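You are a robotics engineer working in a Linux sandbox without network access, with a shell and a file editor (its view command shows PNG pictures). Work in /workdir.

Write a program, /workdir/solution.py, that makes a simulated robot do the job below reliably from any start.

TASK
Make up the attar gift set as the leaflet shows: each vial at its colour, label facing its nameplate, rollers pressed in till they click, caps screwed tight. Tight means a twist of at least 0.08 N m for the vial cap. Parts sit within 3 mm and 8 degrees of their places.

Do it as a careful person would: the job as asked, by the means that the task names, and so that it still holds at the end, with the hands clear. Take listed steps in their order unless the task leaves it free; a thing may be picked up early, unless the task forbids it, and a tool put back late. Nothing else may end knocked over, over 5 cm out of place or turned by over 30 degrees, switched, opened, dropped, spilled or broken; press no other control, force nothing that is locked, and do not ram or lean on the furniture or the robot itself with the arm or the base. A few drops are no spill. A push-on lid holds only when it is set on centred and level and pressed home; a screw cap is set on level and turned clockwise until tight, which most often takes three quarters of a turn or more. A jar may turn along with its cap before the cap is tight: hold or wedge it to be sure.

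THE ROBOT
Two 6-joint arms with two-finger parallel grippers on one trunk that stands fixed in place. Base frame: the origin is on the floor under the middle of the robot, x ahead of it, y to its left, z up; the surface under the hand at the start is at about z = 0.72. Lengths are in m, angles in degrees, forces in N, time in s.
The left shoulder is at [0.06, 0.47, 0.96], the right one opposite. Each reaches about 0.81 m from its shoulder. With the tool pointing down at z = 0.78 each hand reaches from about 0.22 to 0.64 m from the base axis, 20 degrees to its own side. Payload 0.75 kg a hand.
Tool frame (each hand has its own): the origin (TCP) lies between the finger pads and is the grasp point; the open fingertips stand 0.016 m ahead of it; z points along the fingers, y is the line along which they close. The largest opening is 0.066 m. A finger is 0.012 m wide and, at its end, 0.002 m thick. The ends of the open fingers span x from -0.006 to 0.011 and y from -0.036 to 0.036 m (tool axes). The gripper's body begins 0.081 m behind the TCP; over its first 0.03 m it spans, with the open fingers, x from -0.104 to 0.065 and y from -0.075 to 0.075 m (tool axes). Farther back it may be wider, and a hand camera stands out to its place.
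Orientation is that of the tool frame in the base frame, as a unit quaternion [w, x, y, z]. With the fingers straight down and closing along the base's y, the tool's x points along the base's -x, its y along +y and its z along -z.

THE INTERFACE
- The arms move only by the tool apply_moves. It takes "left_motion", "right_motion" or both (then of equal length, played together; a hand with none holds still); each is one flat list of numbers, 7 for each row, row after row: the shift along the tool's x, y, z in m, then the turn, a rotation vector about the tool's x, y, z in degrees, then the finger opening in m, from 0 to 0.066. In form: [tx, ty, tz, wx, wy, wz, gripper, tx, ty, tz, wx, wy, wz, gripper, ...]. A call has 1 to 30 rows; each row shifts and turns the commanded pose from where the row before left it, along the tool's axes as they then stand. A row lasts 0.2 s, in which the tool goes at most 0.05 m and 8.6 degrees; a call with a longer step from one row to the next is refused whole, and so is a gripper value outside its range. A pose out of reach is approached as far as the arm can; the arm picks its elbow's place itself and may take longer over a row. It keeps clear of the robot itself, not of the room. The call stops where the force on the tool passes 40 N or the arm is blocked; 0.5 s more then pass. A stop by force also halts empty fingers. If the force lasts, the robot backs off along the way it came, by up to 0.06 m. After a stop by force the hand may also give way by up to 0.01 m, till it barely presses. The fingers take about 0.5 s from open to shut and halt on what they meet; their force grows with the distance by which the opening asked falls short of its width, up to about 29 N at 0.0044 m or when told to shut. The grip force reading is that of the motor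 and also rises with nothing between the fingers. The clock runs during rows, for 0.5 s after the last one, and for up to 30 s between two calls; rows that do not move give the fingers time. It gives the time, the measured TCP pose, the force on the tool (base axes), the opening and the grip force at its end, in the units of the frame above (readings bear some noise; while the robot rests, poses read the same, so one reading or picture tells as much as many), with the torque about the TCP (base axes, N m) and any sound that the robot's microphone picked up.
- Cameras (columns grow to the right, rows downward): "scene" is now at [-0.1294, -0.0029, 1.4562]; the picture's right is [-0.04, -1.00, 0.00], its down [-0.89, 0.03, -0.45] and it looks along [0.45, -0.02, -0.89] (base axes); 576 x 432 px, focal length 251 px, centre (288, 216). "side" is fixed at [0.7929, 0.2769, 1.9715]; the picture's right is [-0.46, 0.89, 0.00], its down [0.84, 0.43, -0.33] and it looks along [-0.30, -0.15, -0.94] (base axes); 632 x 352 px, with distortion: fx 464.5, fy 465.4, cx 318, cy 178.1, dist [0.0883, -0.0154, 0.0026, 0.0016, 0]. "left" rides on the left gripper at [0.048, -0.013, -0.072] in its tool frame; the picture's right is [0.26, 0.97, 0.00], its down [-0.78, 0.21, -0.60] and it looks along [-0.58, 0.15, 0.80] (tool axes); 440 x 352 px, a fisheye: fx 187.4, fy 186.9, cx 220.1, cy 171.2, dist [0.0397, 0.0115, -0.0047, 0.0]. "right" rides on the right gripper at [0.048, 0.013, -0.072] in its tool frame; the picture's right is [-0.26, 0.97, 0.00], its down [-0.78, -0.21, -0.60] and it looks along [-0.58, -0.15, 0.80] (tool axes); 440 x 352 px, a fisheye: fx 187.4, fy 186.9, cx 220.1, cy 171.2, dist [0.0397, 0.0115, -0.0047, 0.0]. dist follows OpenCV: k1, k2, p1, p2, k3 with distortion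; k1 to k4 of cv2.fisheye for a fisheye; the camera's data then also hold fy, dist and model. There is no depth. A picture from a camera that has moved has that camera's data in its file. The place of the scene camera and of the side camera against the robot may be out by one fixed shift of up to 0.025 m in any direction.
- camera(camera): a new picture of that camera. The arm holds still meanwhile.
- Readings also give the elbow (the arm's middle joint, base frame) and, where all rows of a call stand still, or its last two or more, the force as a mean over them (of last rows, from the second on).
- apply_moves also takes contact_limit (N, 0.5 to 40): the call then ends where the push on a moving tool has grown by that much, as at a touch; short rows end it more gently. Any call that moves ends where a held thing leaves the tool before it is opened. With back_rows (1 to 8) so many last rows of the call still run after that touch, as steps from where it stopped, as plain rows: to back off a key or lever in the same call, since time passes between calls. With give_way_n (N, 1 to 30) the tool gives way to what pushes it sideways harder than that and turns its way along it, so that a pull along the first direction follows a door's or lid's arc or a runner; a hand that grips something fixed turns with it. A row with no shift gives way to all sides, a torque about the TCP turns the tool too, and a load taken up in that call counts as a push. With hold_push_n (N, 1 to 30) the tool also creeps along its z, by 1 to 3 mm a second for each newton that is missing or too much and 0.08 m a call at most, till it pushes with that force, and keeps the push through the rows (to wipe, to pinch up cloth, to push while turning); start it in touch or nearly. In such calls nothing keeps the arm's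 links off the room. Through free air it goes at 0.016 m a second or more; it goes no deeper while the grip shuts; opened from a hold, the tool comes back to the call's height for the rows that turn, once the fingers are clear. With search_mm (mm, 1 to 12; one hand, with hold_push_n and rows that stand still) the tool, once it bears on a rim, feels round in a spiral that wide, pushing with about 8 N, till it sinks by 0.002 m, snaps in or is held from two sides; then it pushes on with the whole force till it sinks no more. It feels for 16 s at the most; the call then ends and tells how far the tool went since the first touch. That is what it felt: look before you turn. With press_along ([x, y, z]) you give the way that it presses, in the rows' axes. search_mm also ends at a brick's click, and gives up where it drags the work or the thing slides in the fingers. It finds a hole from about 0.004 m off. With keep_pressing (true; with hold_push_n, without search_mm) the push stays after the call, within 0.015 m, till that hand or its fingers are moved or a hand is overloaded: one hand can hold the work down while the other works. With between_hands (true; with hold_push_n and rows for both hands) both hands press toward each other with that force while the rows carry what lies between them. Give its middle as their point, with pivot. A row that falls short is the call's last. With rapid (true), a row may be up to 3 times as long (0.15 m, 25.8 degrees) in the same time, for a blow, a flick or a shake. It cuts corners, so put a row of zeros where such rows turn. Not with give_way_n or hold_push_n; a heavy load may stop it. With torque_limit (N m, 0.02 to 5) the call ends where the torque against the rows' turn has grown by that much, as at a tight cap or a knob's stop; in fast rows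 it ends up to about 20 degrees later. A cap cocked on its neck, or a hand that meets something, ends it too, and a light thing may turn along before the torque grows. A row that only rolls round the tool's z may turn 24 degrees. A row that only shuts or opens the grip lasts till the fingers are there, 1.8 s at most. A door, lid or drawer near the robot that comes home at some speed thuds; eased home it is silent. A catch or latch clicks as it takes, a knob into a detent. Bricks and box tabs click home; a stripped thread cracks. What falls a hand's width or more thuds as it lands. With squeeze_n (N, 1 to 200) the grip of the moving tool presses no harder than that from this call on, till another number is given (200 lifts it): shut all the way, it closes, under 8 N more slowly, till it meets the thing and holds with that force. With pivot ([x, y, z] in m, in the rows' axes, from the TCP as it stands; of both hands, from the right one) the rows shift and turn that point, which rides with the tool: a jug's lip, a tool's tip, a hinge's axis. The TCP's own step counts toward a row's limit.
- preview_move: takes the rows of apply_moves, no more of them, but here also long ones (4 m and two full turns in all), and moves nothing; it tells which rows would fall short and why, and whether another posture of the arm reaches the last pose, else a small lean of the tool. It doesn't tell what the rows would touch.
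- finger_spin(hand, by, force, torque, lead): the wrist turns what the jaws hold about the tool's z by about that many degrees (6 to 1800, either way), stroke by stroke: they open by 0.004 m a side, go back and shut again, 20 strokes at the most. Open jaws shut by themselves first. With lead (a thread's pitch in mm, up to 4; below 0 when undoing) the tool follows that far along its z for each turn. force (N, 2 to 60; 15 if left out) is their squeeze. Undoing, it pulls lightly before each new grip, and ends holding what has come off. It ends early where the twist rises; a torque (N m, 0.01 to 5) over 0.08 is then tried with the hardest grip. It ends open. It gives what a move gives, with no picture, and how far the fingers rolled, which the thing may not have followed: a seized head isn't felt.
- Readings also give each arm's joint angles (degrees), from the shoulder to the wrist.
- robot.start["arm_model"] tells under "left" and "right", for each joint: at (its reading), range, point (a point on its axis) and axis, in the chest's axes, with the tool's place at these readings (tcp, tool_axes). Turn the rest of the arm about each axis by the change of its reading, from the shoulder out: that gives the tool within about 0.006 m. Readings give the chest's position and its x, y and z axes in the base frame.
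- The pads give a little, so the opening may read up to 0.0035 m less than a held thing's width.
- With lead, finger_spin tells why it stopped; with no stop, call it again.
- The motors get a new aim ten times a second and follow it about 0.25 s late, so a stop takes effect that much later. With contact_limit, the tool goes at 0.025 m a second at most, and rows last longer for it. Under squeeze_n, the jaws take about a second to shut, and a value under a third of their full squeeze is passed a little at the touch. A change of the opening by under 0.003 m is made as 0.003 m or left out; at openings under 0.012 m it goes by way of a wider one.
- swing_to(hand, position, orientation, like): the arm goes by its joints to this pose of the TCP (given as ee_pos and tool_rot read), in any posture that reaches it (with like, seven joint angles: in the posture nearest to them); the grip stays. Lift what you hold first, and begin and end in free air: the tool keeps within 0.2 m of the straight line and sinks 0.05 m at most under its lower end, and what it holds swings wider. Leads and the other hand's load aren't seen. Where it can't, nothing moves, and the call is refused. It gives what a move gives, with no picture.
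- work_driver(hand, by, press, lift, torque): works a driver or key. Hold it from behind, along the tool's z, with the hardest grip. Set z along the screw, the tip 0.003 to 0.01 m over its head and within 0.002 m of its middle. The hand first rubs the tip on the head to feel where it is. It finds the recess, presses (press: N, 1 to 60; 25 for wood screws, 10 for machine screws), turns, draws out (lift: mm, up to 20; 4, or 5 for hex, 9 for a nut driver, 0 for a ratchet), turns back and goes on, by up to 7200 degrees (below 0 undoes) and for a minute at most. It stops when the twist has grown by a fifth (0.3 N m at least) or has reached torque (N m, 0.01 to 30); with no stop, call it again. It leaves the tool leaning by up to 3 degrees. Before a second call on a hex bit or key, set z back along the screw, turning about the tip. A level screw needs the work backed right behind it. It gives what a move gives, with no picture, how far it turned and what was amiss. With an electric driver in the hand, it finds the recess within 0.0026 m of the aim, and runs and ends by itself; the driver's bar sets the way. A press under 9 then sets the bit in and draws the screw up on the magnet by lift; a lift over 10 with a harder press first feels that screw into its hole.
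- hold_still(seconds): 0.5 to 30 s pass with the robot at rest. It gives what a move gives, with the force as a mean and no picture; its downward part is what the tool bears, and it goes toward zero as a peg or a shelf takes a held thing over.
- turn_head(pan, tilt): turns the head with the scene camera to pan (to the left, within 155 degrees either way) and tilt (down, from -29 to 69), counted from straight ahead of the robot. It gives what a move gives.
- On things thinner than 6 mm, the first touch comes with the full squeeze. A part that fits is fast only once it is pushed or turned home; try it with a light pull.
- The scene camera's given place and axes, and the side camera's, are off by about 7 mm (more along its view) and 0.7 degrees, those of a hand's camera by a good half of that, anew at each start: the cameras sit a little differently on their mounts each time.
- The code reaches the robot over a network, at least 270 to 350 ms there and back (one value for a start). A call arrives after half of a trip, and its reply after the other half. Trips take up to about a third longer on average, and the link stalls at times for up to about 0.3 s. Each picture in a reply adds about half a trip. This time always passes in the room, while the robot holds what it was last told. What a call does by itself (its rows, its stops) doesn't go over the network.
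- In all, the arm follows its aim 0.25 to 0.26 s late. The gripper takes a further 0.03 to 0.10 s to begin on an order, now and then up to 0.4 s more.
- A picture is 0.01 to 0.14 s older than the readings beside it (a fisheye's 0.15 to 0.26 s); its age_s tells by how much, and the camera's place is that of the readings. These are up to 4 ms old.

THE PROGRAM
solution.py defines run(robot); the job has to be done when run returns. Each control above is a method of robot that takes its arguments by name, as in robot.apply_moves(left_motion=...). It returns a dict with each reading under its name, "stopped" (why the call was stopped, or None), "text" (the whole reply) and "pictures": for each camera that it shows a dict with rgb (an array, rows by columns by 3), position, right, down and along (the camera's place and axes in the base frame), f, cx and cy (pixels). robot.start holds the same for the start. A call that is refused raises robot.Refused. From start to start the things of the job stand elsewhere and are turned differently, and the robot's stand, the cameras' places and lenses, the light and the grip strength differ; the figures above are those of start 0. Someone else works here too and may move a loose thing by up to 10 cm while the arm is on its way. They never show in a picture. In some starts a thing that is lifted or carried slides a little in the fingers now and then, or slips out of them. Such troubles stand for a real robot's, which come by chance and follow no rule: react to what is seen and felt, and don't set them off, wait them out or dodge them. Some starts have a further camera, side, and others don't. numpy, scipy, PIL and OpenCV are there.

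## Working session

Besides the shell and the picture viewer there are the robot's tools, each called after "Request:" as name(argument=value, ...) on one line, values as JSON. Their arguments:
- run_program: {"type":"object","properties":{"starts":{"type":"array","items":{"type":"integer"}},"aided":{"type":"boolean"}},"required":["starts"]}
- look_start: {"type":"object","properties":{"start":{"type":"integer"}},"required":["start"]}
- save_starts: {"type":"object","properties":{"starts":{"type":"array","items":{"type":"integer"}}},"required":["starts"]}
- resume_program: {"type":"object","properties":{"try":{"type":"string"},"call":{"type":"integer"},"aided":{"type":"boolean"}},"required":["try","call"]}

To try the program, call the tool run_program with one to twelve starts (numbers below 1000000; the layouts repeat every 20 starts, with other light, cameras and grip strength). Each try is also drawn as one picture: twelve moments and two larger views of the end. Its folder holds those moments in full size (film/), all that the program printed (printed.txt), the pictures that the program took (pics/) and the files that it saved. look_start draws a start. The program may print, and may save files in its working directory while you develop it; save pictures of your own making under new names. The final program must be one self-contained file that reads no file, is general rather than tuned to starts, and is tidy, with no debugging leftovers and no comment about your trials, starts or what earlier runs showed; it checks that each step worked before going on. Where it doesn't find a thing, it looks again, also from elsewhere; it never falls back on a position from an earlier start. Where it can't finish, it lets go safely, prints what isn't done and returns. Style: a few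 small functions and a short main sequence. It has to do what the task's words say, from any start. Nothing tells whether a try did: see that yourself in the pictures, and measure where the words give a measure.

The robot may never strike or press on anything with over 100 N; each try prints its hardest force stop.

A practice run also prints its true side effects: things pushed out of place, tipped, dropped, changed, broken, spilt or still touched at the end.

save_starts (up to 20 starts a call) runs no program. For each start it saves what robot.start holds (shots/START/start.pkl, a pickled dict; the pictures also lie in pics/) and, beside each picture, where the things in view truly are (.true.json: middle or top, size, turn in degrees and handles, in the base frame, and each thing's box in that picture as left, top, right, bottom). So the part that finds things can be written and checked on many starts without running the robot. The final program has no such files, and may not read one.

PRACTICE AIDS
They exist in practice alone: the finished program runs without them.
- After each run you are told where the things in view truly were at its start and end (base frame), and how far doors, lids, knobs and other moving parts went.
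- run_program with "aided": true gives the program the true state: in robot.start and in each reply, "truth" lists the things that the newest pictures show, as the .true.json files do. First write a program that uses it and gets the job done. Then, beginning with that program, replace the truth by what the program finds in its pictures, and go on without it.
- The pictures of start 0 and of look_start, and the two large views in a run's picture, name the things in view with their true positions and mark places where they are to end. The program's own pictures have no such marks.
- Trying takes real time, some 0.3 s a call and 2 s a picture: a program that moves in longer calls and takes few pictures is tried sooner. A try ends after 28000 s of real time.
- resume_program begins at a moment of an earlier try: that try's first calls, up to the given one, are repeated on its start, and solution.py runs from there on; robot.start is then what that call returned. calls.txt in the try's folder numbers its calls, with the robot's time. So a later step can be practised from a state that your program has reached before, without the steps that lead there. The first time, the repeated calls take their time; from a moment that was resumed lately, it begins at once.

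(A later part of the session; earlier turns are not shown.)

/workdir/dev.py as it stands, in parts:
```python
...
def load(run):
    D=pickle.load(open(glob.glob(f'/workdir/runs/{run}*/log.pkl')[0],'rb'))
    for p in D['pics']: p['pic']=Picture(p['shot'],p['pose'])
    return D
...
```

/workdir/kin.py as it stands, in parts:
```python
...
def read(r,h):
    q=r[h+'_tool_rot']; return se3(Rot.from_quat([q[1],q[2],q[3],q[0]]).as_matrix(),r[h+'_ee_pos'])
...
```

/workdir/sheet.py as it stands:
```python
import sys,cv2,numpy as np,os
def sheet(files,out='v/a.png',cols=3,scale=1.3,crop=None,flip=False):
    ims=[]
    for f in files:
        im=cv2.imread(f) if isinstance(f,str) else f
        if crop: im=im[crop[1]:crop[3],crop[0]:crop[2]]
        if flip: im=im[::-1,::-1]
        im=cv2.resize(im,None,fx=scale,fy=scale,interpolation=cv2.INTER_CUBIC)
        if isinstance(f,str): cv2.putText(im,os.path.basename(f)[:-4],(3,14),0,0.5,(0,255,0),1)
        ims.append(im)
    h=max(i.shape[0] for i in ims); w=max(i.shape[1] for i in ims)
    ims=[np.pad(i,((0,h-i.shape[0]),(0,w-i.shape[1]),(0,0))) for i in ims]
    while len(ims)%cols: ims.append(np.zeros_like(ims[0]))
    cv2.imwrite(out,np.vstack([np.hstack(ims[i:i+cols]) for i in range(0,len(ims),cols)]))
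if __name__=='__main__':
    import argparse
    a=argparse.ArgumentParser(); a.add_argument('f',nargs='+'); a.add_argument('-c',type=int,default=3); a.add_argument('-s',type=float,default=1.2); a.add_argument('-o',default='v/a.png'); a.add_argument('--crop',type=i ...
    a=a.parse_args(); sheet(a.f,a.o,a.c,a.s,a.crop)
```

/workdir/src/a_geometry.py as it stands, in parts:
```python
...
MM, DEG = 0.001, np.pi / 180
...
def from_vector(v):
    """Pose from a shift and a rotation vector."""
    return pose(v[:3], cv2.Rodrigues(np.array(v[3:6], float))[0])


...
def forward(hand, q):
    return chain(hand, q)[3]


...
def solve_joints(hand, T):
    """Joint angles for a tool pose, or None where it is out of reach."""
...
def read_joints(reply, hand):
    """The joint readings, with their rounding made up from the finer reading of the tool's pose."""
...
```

View /workdir/v/a.png

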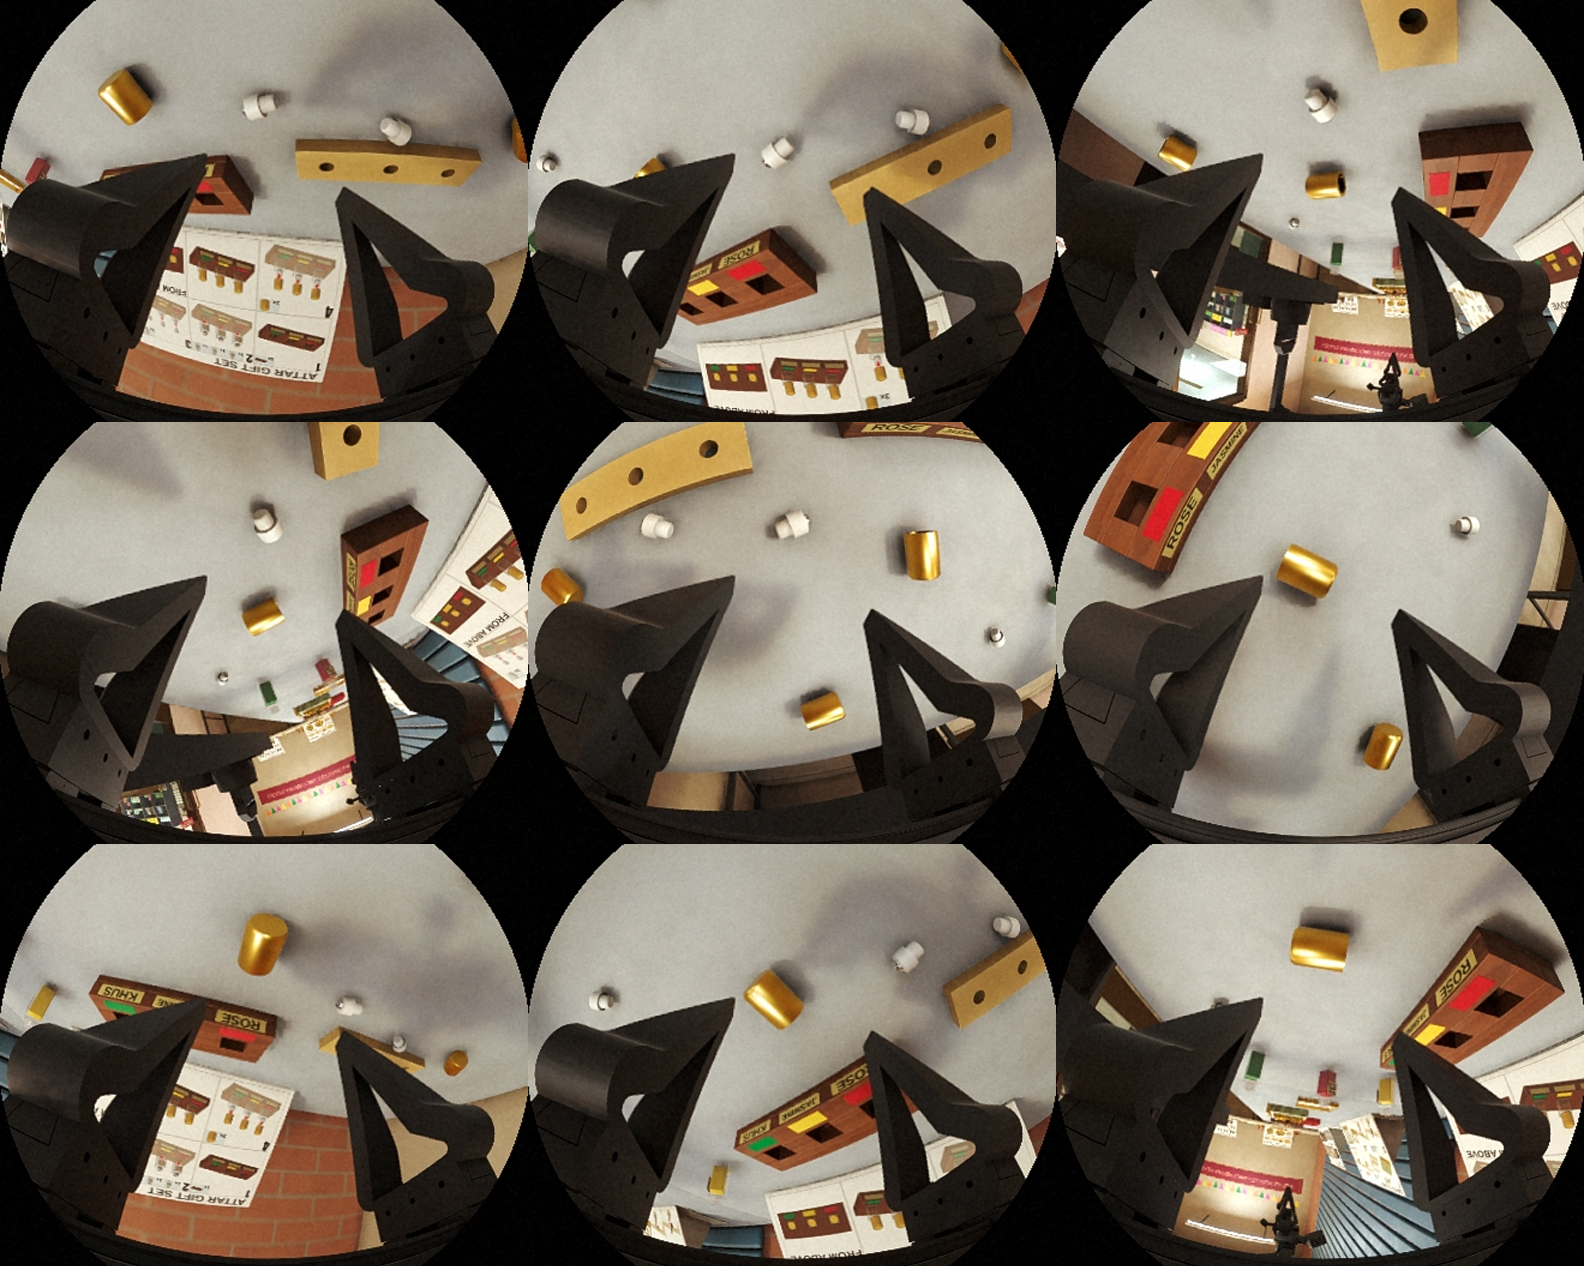

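View /workdir/v/b.png

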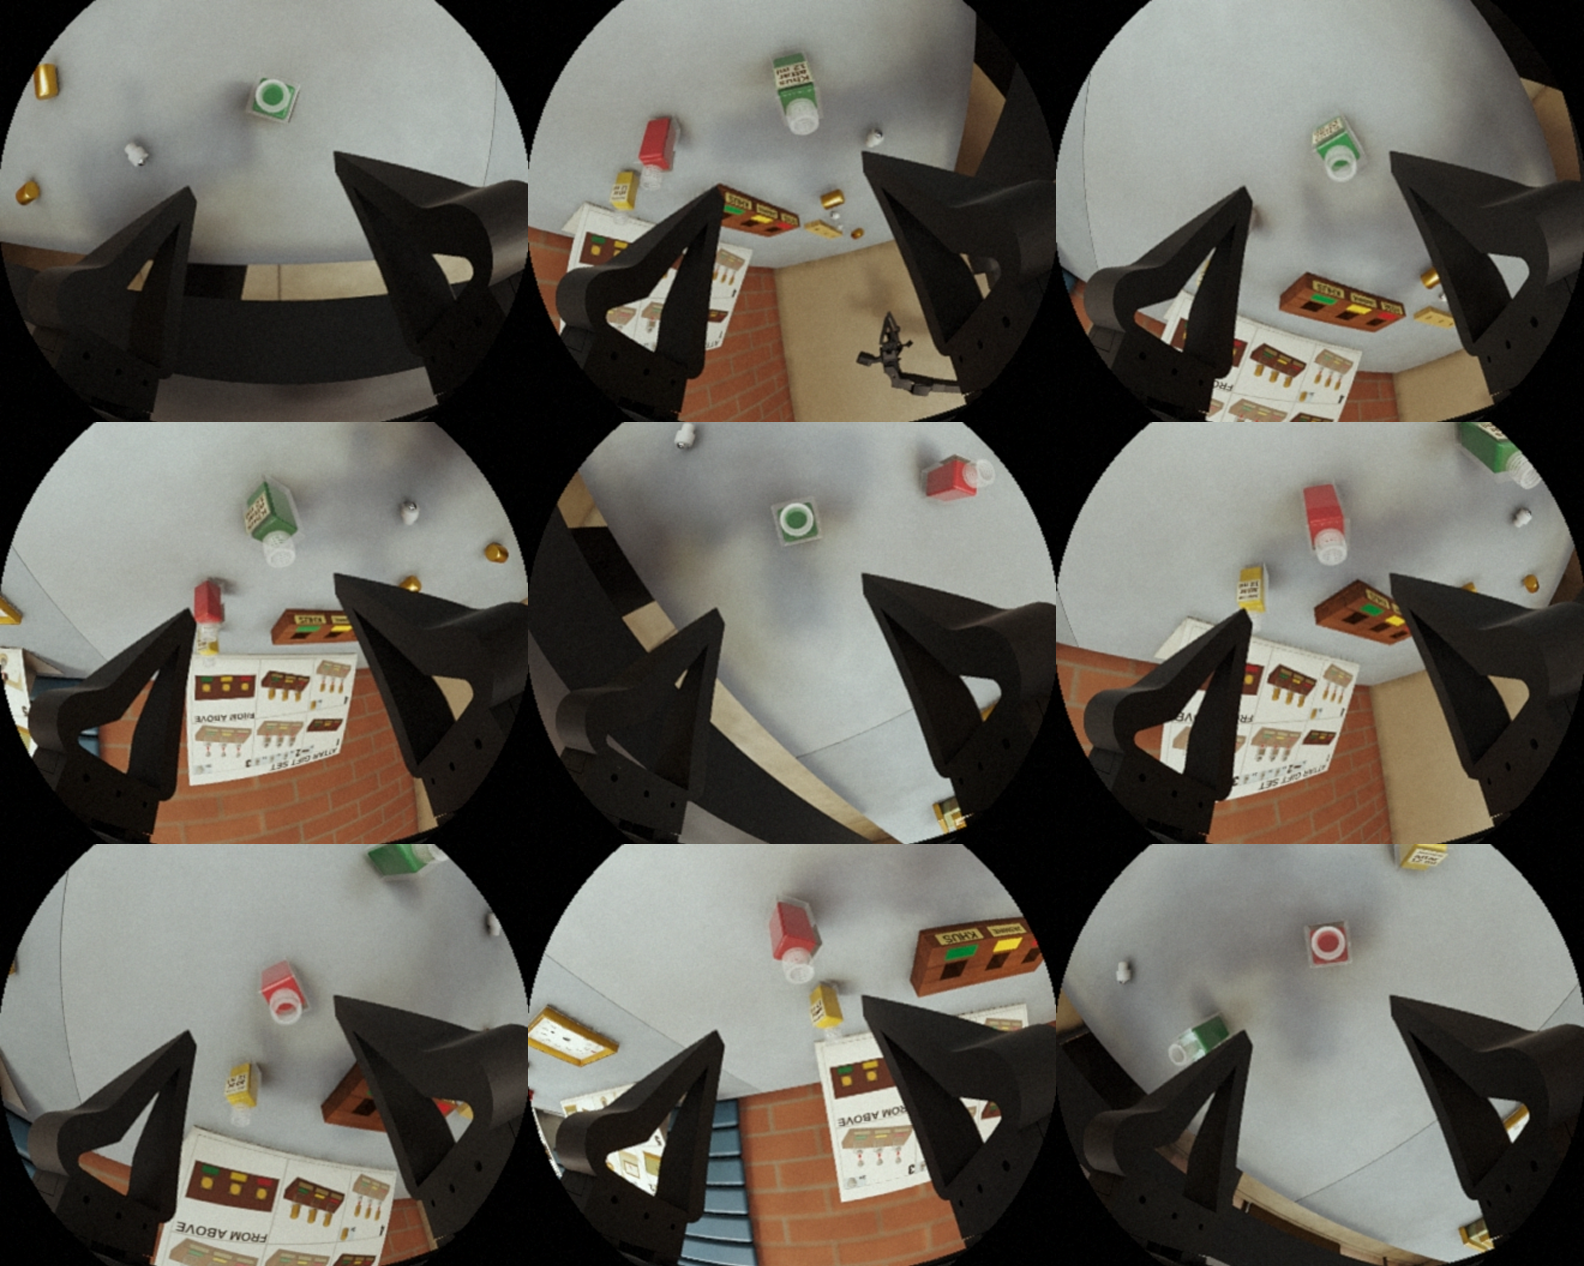

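View /workdir/v/c.png

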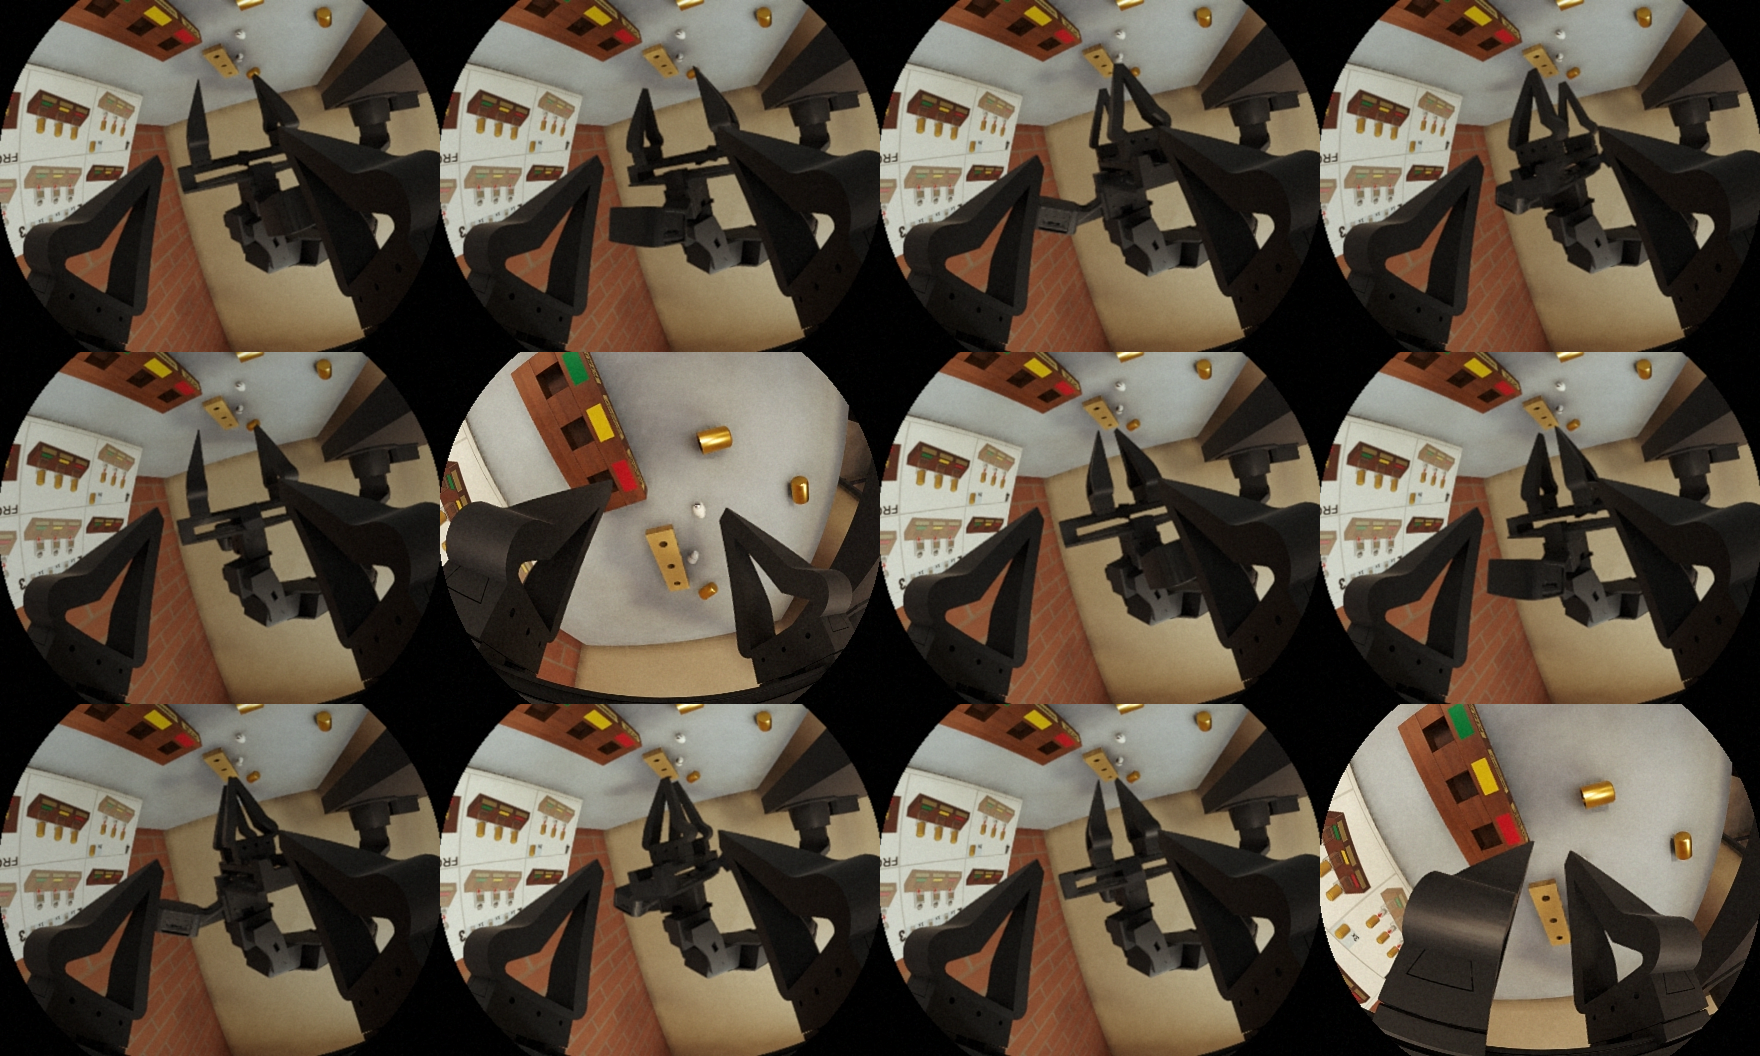

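```bash
cd /workdir && cat > t5.py <<'EOF'
exec(open('dev.py').read())
D=load(sys.argv[1]);a,b=int(sys.argv[2]),int(sys.argv[3])
st=pickle.load(open('shots/9/start.pkl','rb'))
T={h:None for h in('left','right')};last={}
for _,n,name,kw,r in D['log']:
    if name!='apply_moves': continue
    h='left' if 'left_motion' in kw else 'right'
    rows=np.array(kw[h+'_motion']).reshape(-1,7)
    q=read_joints(r,h)
    if T[h] is None: T[h]=forward(h,read_joints(st,h));last[h]=(read_joints(st,h),)*2
    for row in rows: T[h]=T[h]@from_vector(np.r_[row[:3],row[3:6]*DEG])
    c=solve_joints(h,T[h])
    if a<=n<=b: print(n,h[0],len(rows),'dcmd',(c-last[h][0])/DEG,'dq',(q-last[h][1])/DEG,'lag',(c-q)/DEG)
    last[h]=(c,q)
EOF
python t5.py 006 45 120
```

```text
45 l 17 dcmd [-48.17  30.88   7.73  51.86 -59.86 -70.85] dq [-48.    30.     7.13  53.21 -59.41 -72.1 ] lag [-0.2   0.61  0.26 -0.29 -0.13  0.5 ]
46 l 1 dcmd [-0.   -2.32  0.73 -0.    0.    0.  ] dq [ 0.04 -0.9   0.7  -0.49 -0.1   0.91] lag [-0.24 -0.81  0.29  0.2  -0.03 -0.41]
47 l 1 dcmd [ 0.    1.78  0.   -0.    0.57 -0.54] dq [-0.01  0.43  0.23  1.01  0.22 -1.89] lag [-0.24  0.55  0.07 -0.8   0.32  0.95]
48 l 1 dcmd [-0.   -1.89  0.    0.41 -0.93 -0.  ] dq [-0.07 -0.25  0.03  1.89 -0.76 -1.7 ] lag [-0.16 -1.1   0.04 -2.28  0.14  2.65]
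49 l 1 dcmd [ 0.    0.    0.   -1.03  0.89  1.29] dq [-0.09 -0.19  0.   -1.4   0.64  2.09] lag [-0.07 -0.91  0.04 -1.91  0.39  1.85]
50 l 2 dcmd [ 0.7  -0.    0.   -1.92 -1.28  1.6 ] dq [ 0.15 -0.02 -0.02 -2.01 -0.72  1.3 ] lag [ 0.47 -0.89  0.06 -1.83 -0.17  2.15]
51 l 1 dcmd [ 0.3   0.   -0.   -0.27  0.    0.65] dq [ 0.42 -0.    0.01 -0.2  -0.29  0.4 ] lag [ 0.34 -0.88  0.05 -1.89  0.12  2.4 ]
52 l 1 dcmd [-0.   -0.    0.   -0.74  0.    1.02] dq [ 0.01 -0.   -0.   -0.8   0.01  1.5 ] lag [ 0.33 -0.88  0.05 -1.84  0.11  1.92]
53 l 1 dcmd [ 0.    0.    0.    0.    0.   -0.92] dq [-0.02  0.    0.01 -1.4   0.3   0.5 ] lag [ 0.35 -0.89  0.03 -0.44 -0.19  0.49]
55 l 11 dcmd [  4.79  13.57 -27.74 -48.61  38.81  70.6 ] dq [  5.1   12.3  -27.35 -49.29  38.34  71.41] lag [ 0.04  0.38 -0.35  0.24  0.29 -0.31]
56 l 1 dcmd [-0.56 -0.   -0.41  1.03  0.84 -1.8 ] dq [-0.19  0.1  -0.54  0.89  0.87 -1.91] lag [-0.33  0.28 -0.23  0.38  0.26 -0.21]
57 l 1 dcmd [-0.2   0.    0.   -0.    0.12  0.91] dq [-0.28  0.09 -0.17  0.11  0.33  0.4 ] lag [-0.25  0.19 -0.06  0.27  0.06  0.3 ]
58 l 1 dcmd [ 0.3 -0.   0.   0.   0.   0. ] dq [-0.01  0.04 -0.1   0.01  0.08  0.12] lag [ 0.05  0.15  0.04  0.26 -0.03  0.19]
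59 l 1 dcmd [ 0.05 -0.    0.   -0.    0.09 -0.  ] dq [ 0.   -0.01  0.01 -0.01  0.01  0.09] lag [0.09 0.15 0.03 0.27 0.06 0.1 ]
60 l 1 dcmd [ 0.16 -0.    0.   -0.67  0.06  0.  ] dq [ 0.07 -0.   -0.02 -0.61  0.1   0.1 ] lag [ 0.18  0.15  0.04  0.2   0.02 -0.  ]
61 l 1 dcmd [ 0.18  0.    0.   -0.    0.    0.  ] dq [ 0.17 -0.    0.03 -0.    0.02  0.11] lag [ 0.19  0.15  0.01  0.2   0.   -0.11]
62 l 1 dcmd [ 0.    0.    0.    0.   -0.58 -0.  ] dq [ 0.01  0.01 -0.02  0.09 -0.22 -0.4 ] lag [ 0.18  0.15  0.04  0.11 -0.36  0.29]
63 l 1 dcmd [-0.   -2.17  1.62 -0.07 -1.21  0.45] dq [ 0.   -0.75  1.02 -0.21 -1.07  0.69] lag [ 0.18 -1.28  0.64  0.25 -0.5   0.05]
65 l 16 dcmd [ 10.89   4.18  -2.48 -35.24   6.8  111.17] dq [ 10.79   2.29  -1.34 -35.19   5.98 111.31] lag [ 0.27  0.62 -0.51  0.19  0.32 -0.09]
66 l 1 dcmd [ 0.06  0.    0.   -0.27 -0.89  0.  ] dq [-0.02  0.29 -0.3  -0.02 -0.2  -0.01] lag [ 0.35  0.32 -0.2  -0.06 -0.38 -0.08]
67 l 1 dcmd [ 0.1   0.   -0.26  0.    1.03  0.  ] dq [ 0.11  0.03 -0.2  -0.19  0.48  0.1 ] lag [ 0.35  0.29 -0.26  0.13  0.17 -0.18]
69 l 5 dcmd [ -9.84 -16.09  30.33 -16.86 -45.25  18.49] dq [ -9.37 -14.73  29.5  -17.39 -44.71  19.3 ] lag [-0.12 -1.08  0.57  0.66 -0.38 -0.99]
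70 l 1 dcmd [-0.17  1.84  0.26  0.   -0.   -0.  ] dq [-0.48  0.03  0.82  0.01 -0.71 -0.49] lag [ 0.2   0.73  0.02  0.65  0.33 -0.5 ]
71 l 1 dcmd [ 0.    0.    0.   -1.74 -0.53  1.73] dq [-0.01  0.17 -0.02 -1.29 -0.1   1.61] lag [ 0.21  0.56  0.03  0.2  -0.09 -0.38]
72 l 1 dcmd [ 0.58  0.   -0.96 -0.    1.08  0.  ] dq [ 0.48  0.01 -0.36  0.3   0.71 -0.5 ] lag [ 0.3   0.55 -0.57 -0.1   0.28  0.12]
73 l 1 dcmd [-0.47 -0.    0.    0.   -0.77 -0.  ] dq [-0.    0.06 -0.08 -0.3  -0.18  0.6 ] lag [-0.17  0.49 -0.49  0.2  -0.31 -0.47]
74 l 1 dcmd [-0.1   0.    0.    0.    0.72 -0.  ] dq [-0.31  0.03 -0.02 -1.1  -0.11  0.8 ] lag [ 0.04  0.46 -0.47  1.3   0.52 -1.28]
75 l 1 dcmd [ 0.48 -0.    0.    1.42  0.38 -1.38] dq [0.46 0.02 0.   0.1  0.52 0.2 ] lag [ 0.06  0.44 -0.47  2.63  0.37 -2.85]
76 l 1 dcmd [-0.39  0.    0.    0.39  0.   -0.44] dq [-0.27  0.02  0.    0.   -0.02 -0.4 ] lag [-0.07  0.42 -0.47  3.02  0.39 -2.89]
77 l 1 dcmd [ 0.37 -0.    0.    0.31  0.   -0.  ] dq [ 0.01 -0.   -0.01  1.1  -0.   -0.9 ] lag [ 0.3   0.42 -0.46  2.23  0.4  -1.99]
79 l 15 dcmd [-9.85  1.95 -5.92 68.77 13.38  8.29] dq [-9.74  1.77 -5.72 71.29 13.5   5.5 ] lag [ 0.18  0.59 -0.66 -0.3   0.28  0.79]
80 l 2 dcmd [-0.    0.12  0.   -2.05 -0.91  1.4 ] dq [ 0.01  0.21 -0.22 -1.39 -0.82  1.01] lag [ 0.17  0.5  -0.44 -0.96  0.19  1.18]
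81 l 1 dcmd [ 0.    0.    0.   -0.61  1.29  0.69] dq [ 0.   -0.03  0.03 -1.22  0.73  1.38] lag [ 0.17  0.53 -0.47 -0.35  0.74  0.49]
82 l 1 dcmd [ 0.    0.    0.    0.99  0.   -1.22] dq [-0.02 -0.01 -0.01  0.41  0.29 -0.79] lag [ 0.19  0.53 -0.46  0.24  0.46  0.06]
83 l 1 dcmd [-0.   -0.   -0.    0.29 -0.73  0.  ] dq [-0.01  0.03  0.01  0.8  -0.1  -0.7 ] lag [ 0.19  0.51 -0.47 -0.27 -0.18  0.75]
84 l 1 dcmd [-0.   -0.    0.   -0.79 -0.18  1.13] dq [-0.    0.03 -0.26 -0.42 -0.38  1.08] lag [ 0.19  0.48 -0.21 -0.64  0.02  0.8 ]
85 l 1 dcmd [ 0.43  0.   -0.   -1.11  1.12  0.72] dq [ 0.2   0.08 -0.   -1.16  1.01  0.92] lag [ 0.43  0.39 -0.21 -0.6   0.14  0.6 ]
86 l 1 dcmd [ 0.   -0.    0.    0.   -0.97  0.  ] dq [ 0.08  0.08  0.02 -0.31 -0.58  0.2 ] lag [ 0.35  0.32 -0.23 -0.29 -0.25  0.4 ]
87 l 1 dcmd [ 0.   -1.75  0.   -0.    0.6   0.  ] dq [ 0.09 -0.5  -0.06 -0.21  0.26 -0.11] lag [ 0.26 -0.93 -0.16 -0.08  0.09  0.51]
89 l 30 dcmd [   1.44    0.33   -0.62  -44.18   -9.29 -176.99] dq [   1.4    -1.16   -0.37  -44.09   -9.1  -176.61] lag [ 0.3   0.56 -0.41 -0.17 -0.09  0.13]
90 l 14 dcmd [  0.62   5.17  -0.27 -18.93  -3.77 -75.64] dq [  0.58   5.25  -0.42 -18.81  -4.   -75.6 ] lag [ 0.33  0.48 -0.26 -0.3   0.14  0.09]
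91 l 1 dcmd [-0.   -1.83  0.   -0.24  0.8  -0.  ] dq [ 0.11 -0.21 -0.1  -0.89  0.8   0.6 ] lag [ 0.22 -1.13 -0.16  0.36  0.15 -0.51]
92 l 1 dcmd [ 0.08  0.    0.   -0.    0.    0.  ] dq [ 0.12 -0.1  -0.04 -0.39  0.09  0.41] lag [ 0.19 -1.03 -0.13  0.75  0.06 -0.92]
93 l 2 dcmd [-0.61  0.   -0.    3.27 -1.06 -2.9 ] dq [-0.34 -0.05  0.01  3.7  -0.6  -3.59] lag [-0.08 -0.99 -0.13  0.32 -0.41 -0.23]
94 l 1 dcmd [-0.    1.73  0.   -1.52 -0.    1.58] dq [ 0.01  0.18  0.01 -1.9  -0.3   2.  ] lag [-0.09  0.56 -0.14  0.7  -0.11 -0.65]
95 l 1 dcmd [ 0.44 -0.    0.   -0.77  1.12  0.72] dq [-0.01  0.02  0.02 -0.11  0.72 -0.11] lag [ 0.36  0.54 -0.16  0.04  0.29  0.19]
96 l 1 dcmd [ 0.28  0.   -0.   -1.29  0.    1.51] dq [ 0.17  0.    0.01 -0.9   0.07  1.2 ] lag [ 0.48  0.54 -0.17 -0.35  0.22  0.5 ]
97 l 1 dcmd [ 0.16 -0.    0.   -0.68  0.    0.63] dq [ 0.24  0.02 -0.02 -0.1   0.    0.3 ] lag [ 0.4   0.52 -0.15 -0.93  0.21  0.83]
98 l 1 dcmd [-0.33  0.   -0.   -0.53  0.    0.29] dq [ 0.07  0.13 -0.16 -0.4   0.27  0.  ] lag [-0.    0.39  0.01 -1.06 -0.06  1.11]
100 l 21 dcmd [-15.08   5.34 -17.02  91.3   30.33  11.16] dq [-14.98   5.56 -16.77  90.4   30.21  11.91] lag [-0.1   0.18 -0.24 -0.16  0.05  0.37]
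101 l 1 dcmd [-0.09 -0.   -0.76 -0.    0.76  0.  ] dq [-0.18  0.04 -0.76  0.09  0.76 -0.1 ] lag [-0.01  0.14 -0.25 -0.26  0.05  0.47]
102 l 1 dcmd [ 0.    0.   -0.    0.23  0.1  -0.94] dq [-0.03  0.   -0.23 -0.01  0.38 -0.71] lag [ 0.02  0.14 -0.02 -0.03 -0.23  0.23]
103 l 1 dcmd [-0.    0.    0.92  0.45 -0.87 -0.  ] dq [ 0.01  0.01  0.12  0.51 -0.6  -0.19] lag [ 0.02  0.12  0.77 -0.09 -0.5   0.42]
104 l 1 dcmd [ 0.   -0.    0.22 -0.    0.67  0.  ] dq [ 0.02  0.13  0.41 -0.19  0.4   0.31] lag [-0.01 -0.    0.58  0.11 -0.23  0.11]
105 l 1 dcmd [ 0.   -1.87  0.    0.23 -0.97 -0.  ] dq [-0.02 -0.42  0.19  0.68 -0.9  -0.42] lag [ 0.02 -1.46  0.39 -0.34 -0.29  0.53]
106 l 1 dcmd [ 0.42  0.   -0.   -1.07  0.    1.06] dq [ 0.03 -0.01 -0.02 -0.8  -0.01  0.6 ] lag [ 0.4  -1.45  0.42 -0.62 -0.28  0.99]
107 l 1 dcmd [ 0.16  0.    0.    0.   -0.   -0.  ] dq [ 0.3  -0.19  0.02 -0.2  -0.08  0.4 ] lag [ 0.26 -1.26  0.4  -0.42 -0.2   0.59]
108 l 1 dcmd [ 0.   -0.    0.27 -0.   -0.42  0.  ] dq [-0.    0.01  0.01  0.01 -0.1  -0.08] lag [ 0.26 -1.26  0.66 -0.42 -0.51  0.67]
110 l 15 dcmd [ 11.64   9.32 -18.37 -40.01  14.22  98.96] dq [ 11.7    7.97 -17.96 -40.39  13.98  99.19] lag [ 0.2   0.08  0.25 -0.05 -0.27  0.44]
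111 l 1 dcmd [ 0.    0.   -0.3   0.55  0.36  0.  ] dq [-0.    0.03 -0.06  0.39  0.02  0.2 ] lag [0.2  0.06 0.01 0.12 0.07 0.24]
112 l 1 dcmd [-0.31  0.   -0.29  0.    0.41 -0.94] dq [-0.01  0.03 -0.27 -0.    0.41 -0.5 ] lag [-0.1   0.03 -0.    0.12  0.06 -0.2 ]
113 l 1 dcmd [-0.05 -0.    0.    0.   -0.55 -0.  ] dq [-0.08  0.01 -0.19  0.12 -0.29 -0.3 ] lag [-0.07  0.02  0.19 -0.   -0.2   0.1 ]
114 l 1 dcmd [ 0.    0.    0.   -0.    1.07  0.78] dq [-0.05 -0.   -0.02  0.07  0.98  0.2 ] lag [-0.02  0.03  0.21 -0.08 -0.12  0.68]
115 l 1 dcmd [-0.   -0.    0.    0.   -0.89 -0.  ] dq [-0.03 -0.02  0.02  0.12 -0.58  0.09] lag [ 0.01  0.04  0.19 -0.2  -0.43  0.59]
116 l 1 dcmd [-0.   -0.    0.71 -0.    0.    0.  ] dq [-0.02  0.14 -0.03  0.1  -0.34  0.  ] lag [ 0.03 -0.1   0.92 -0.29 -0.09  0.59]
117 l 1 dcmd [ 0.   -0.    0.    0.    0.93 -0.76] dq [-0.01 -0.03  0.3  -0.3   0.61 -0.1 ] lag [ 0.04 -0.06  0.63  0.01  0.23 -0.08]
118 l 1 dcmd [ 0.35 -1.78  0.    0.   -1.   -0.  ] dq [ 0.28 -0.22 -0.   -0.   -0.29 -0.2 ] lag [ 0.11 -1.62  0.63  0.01 -0.49  0.12]
120 l 14 dcmd [  8.17  -7.35  20.76 -41.81 -25.48  80.77] dq [  7.95  -9.66  21.48 -42.09 -26.54  81.01] lag [ 0.33  0.69 -0.09  0.29  0.57 -0.11]
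```

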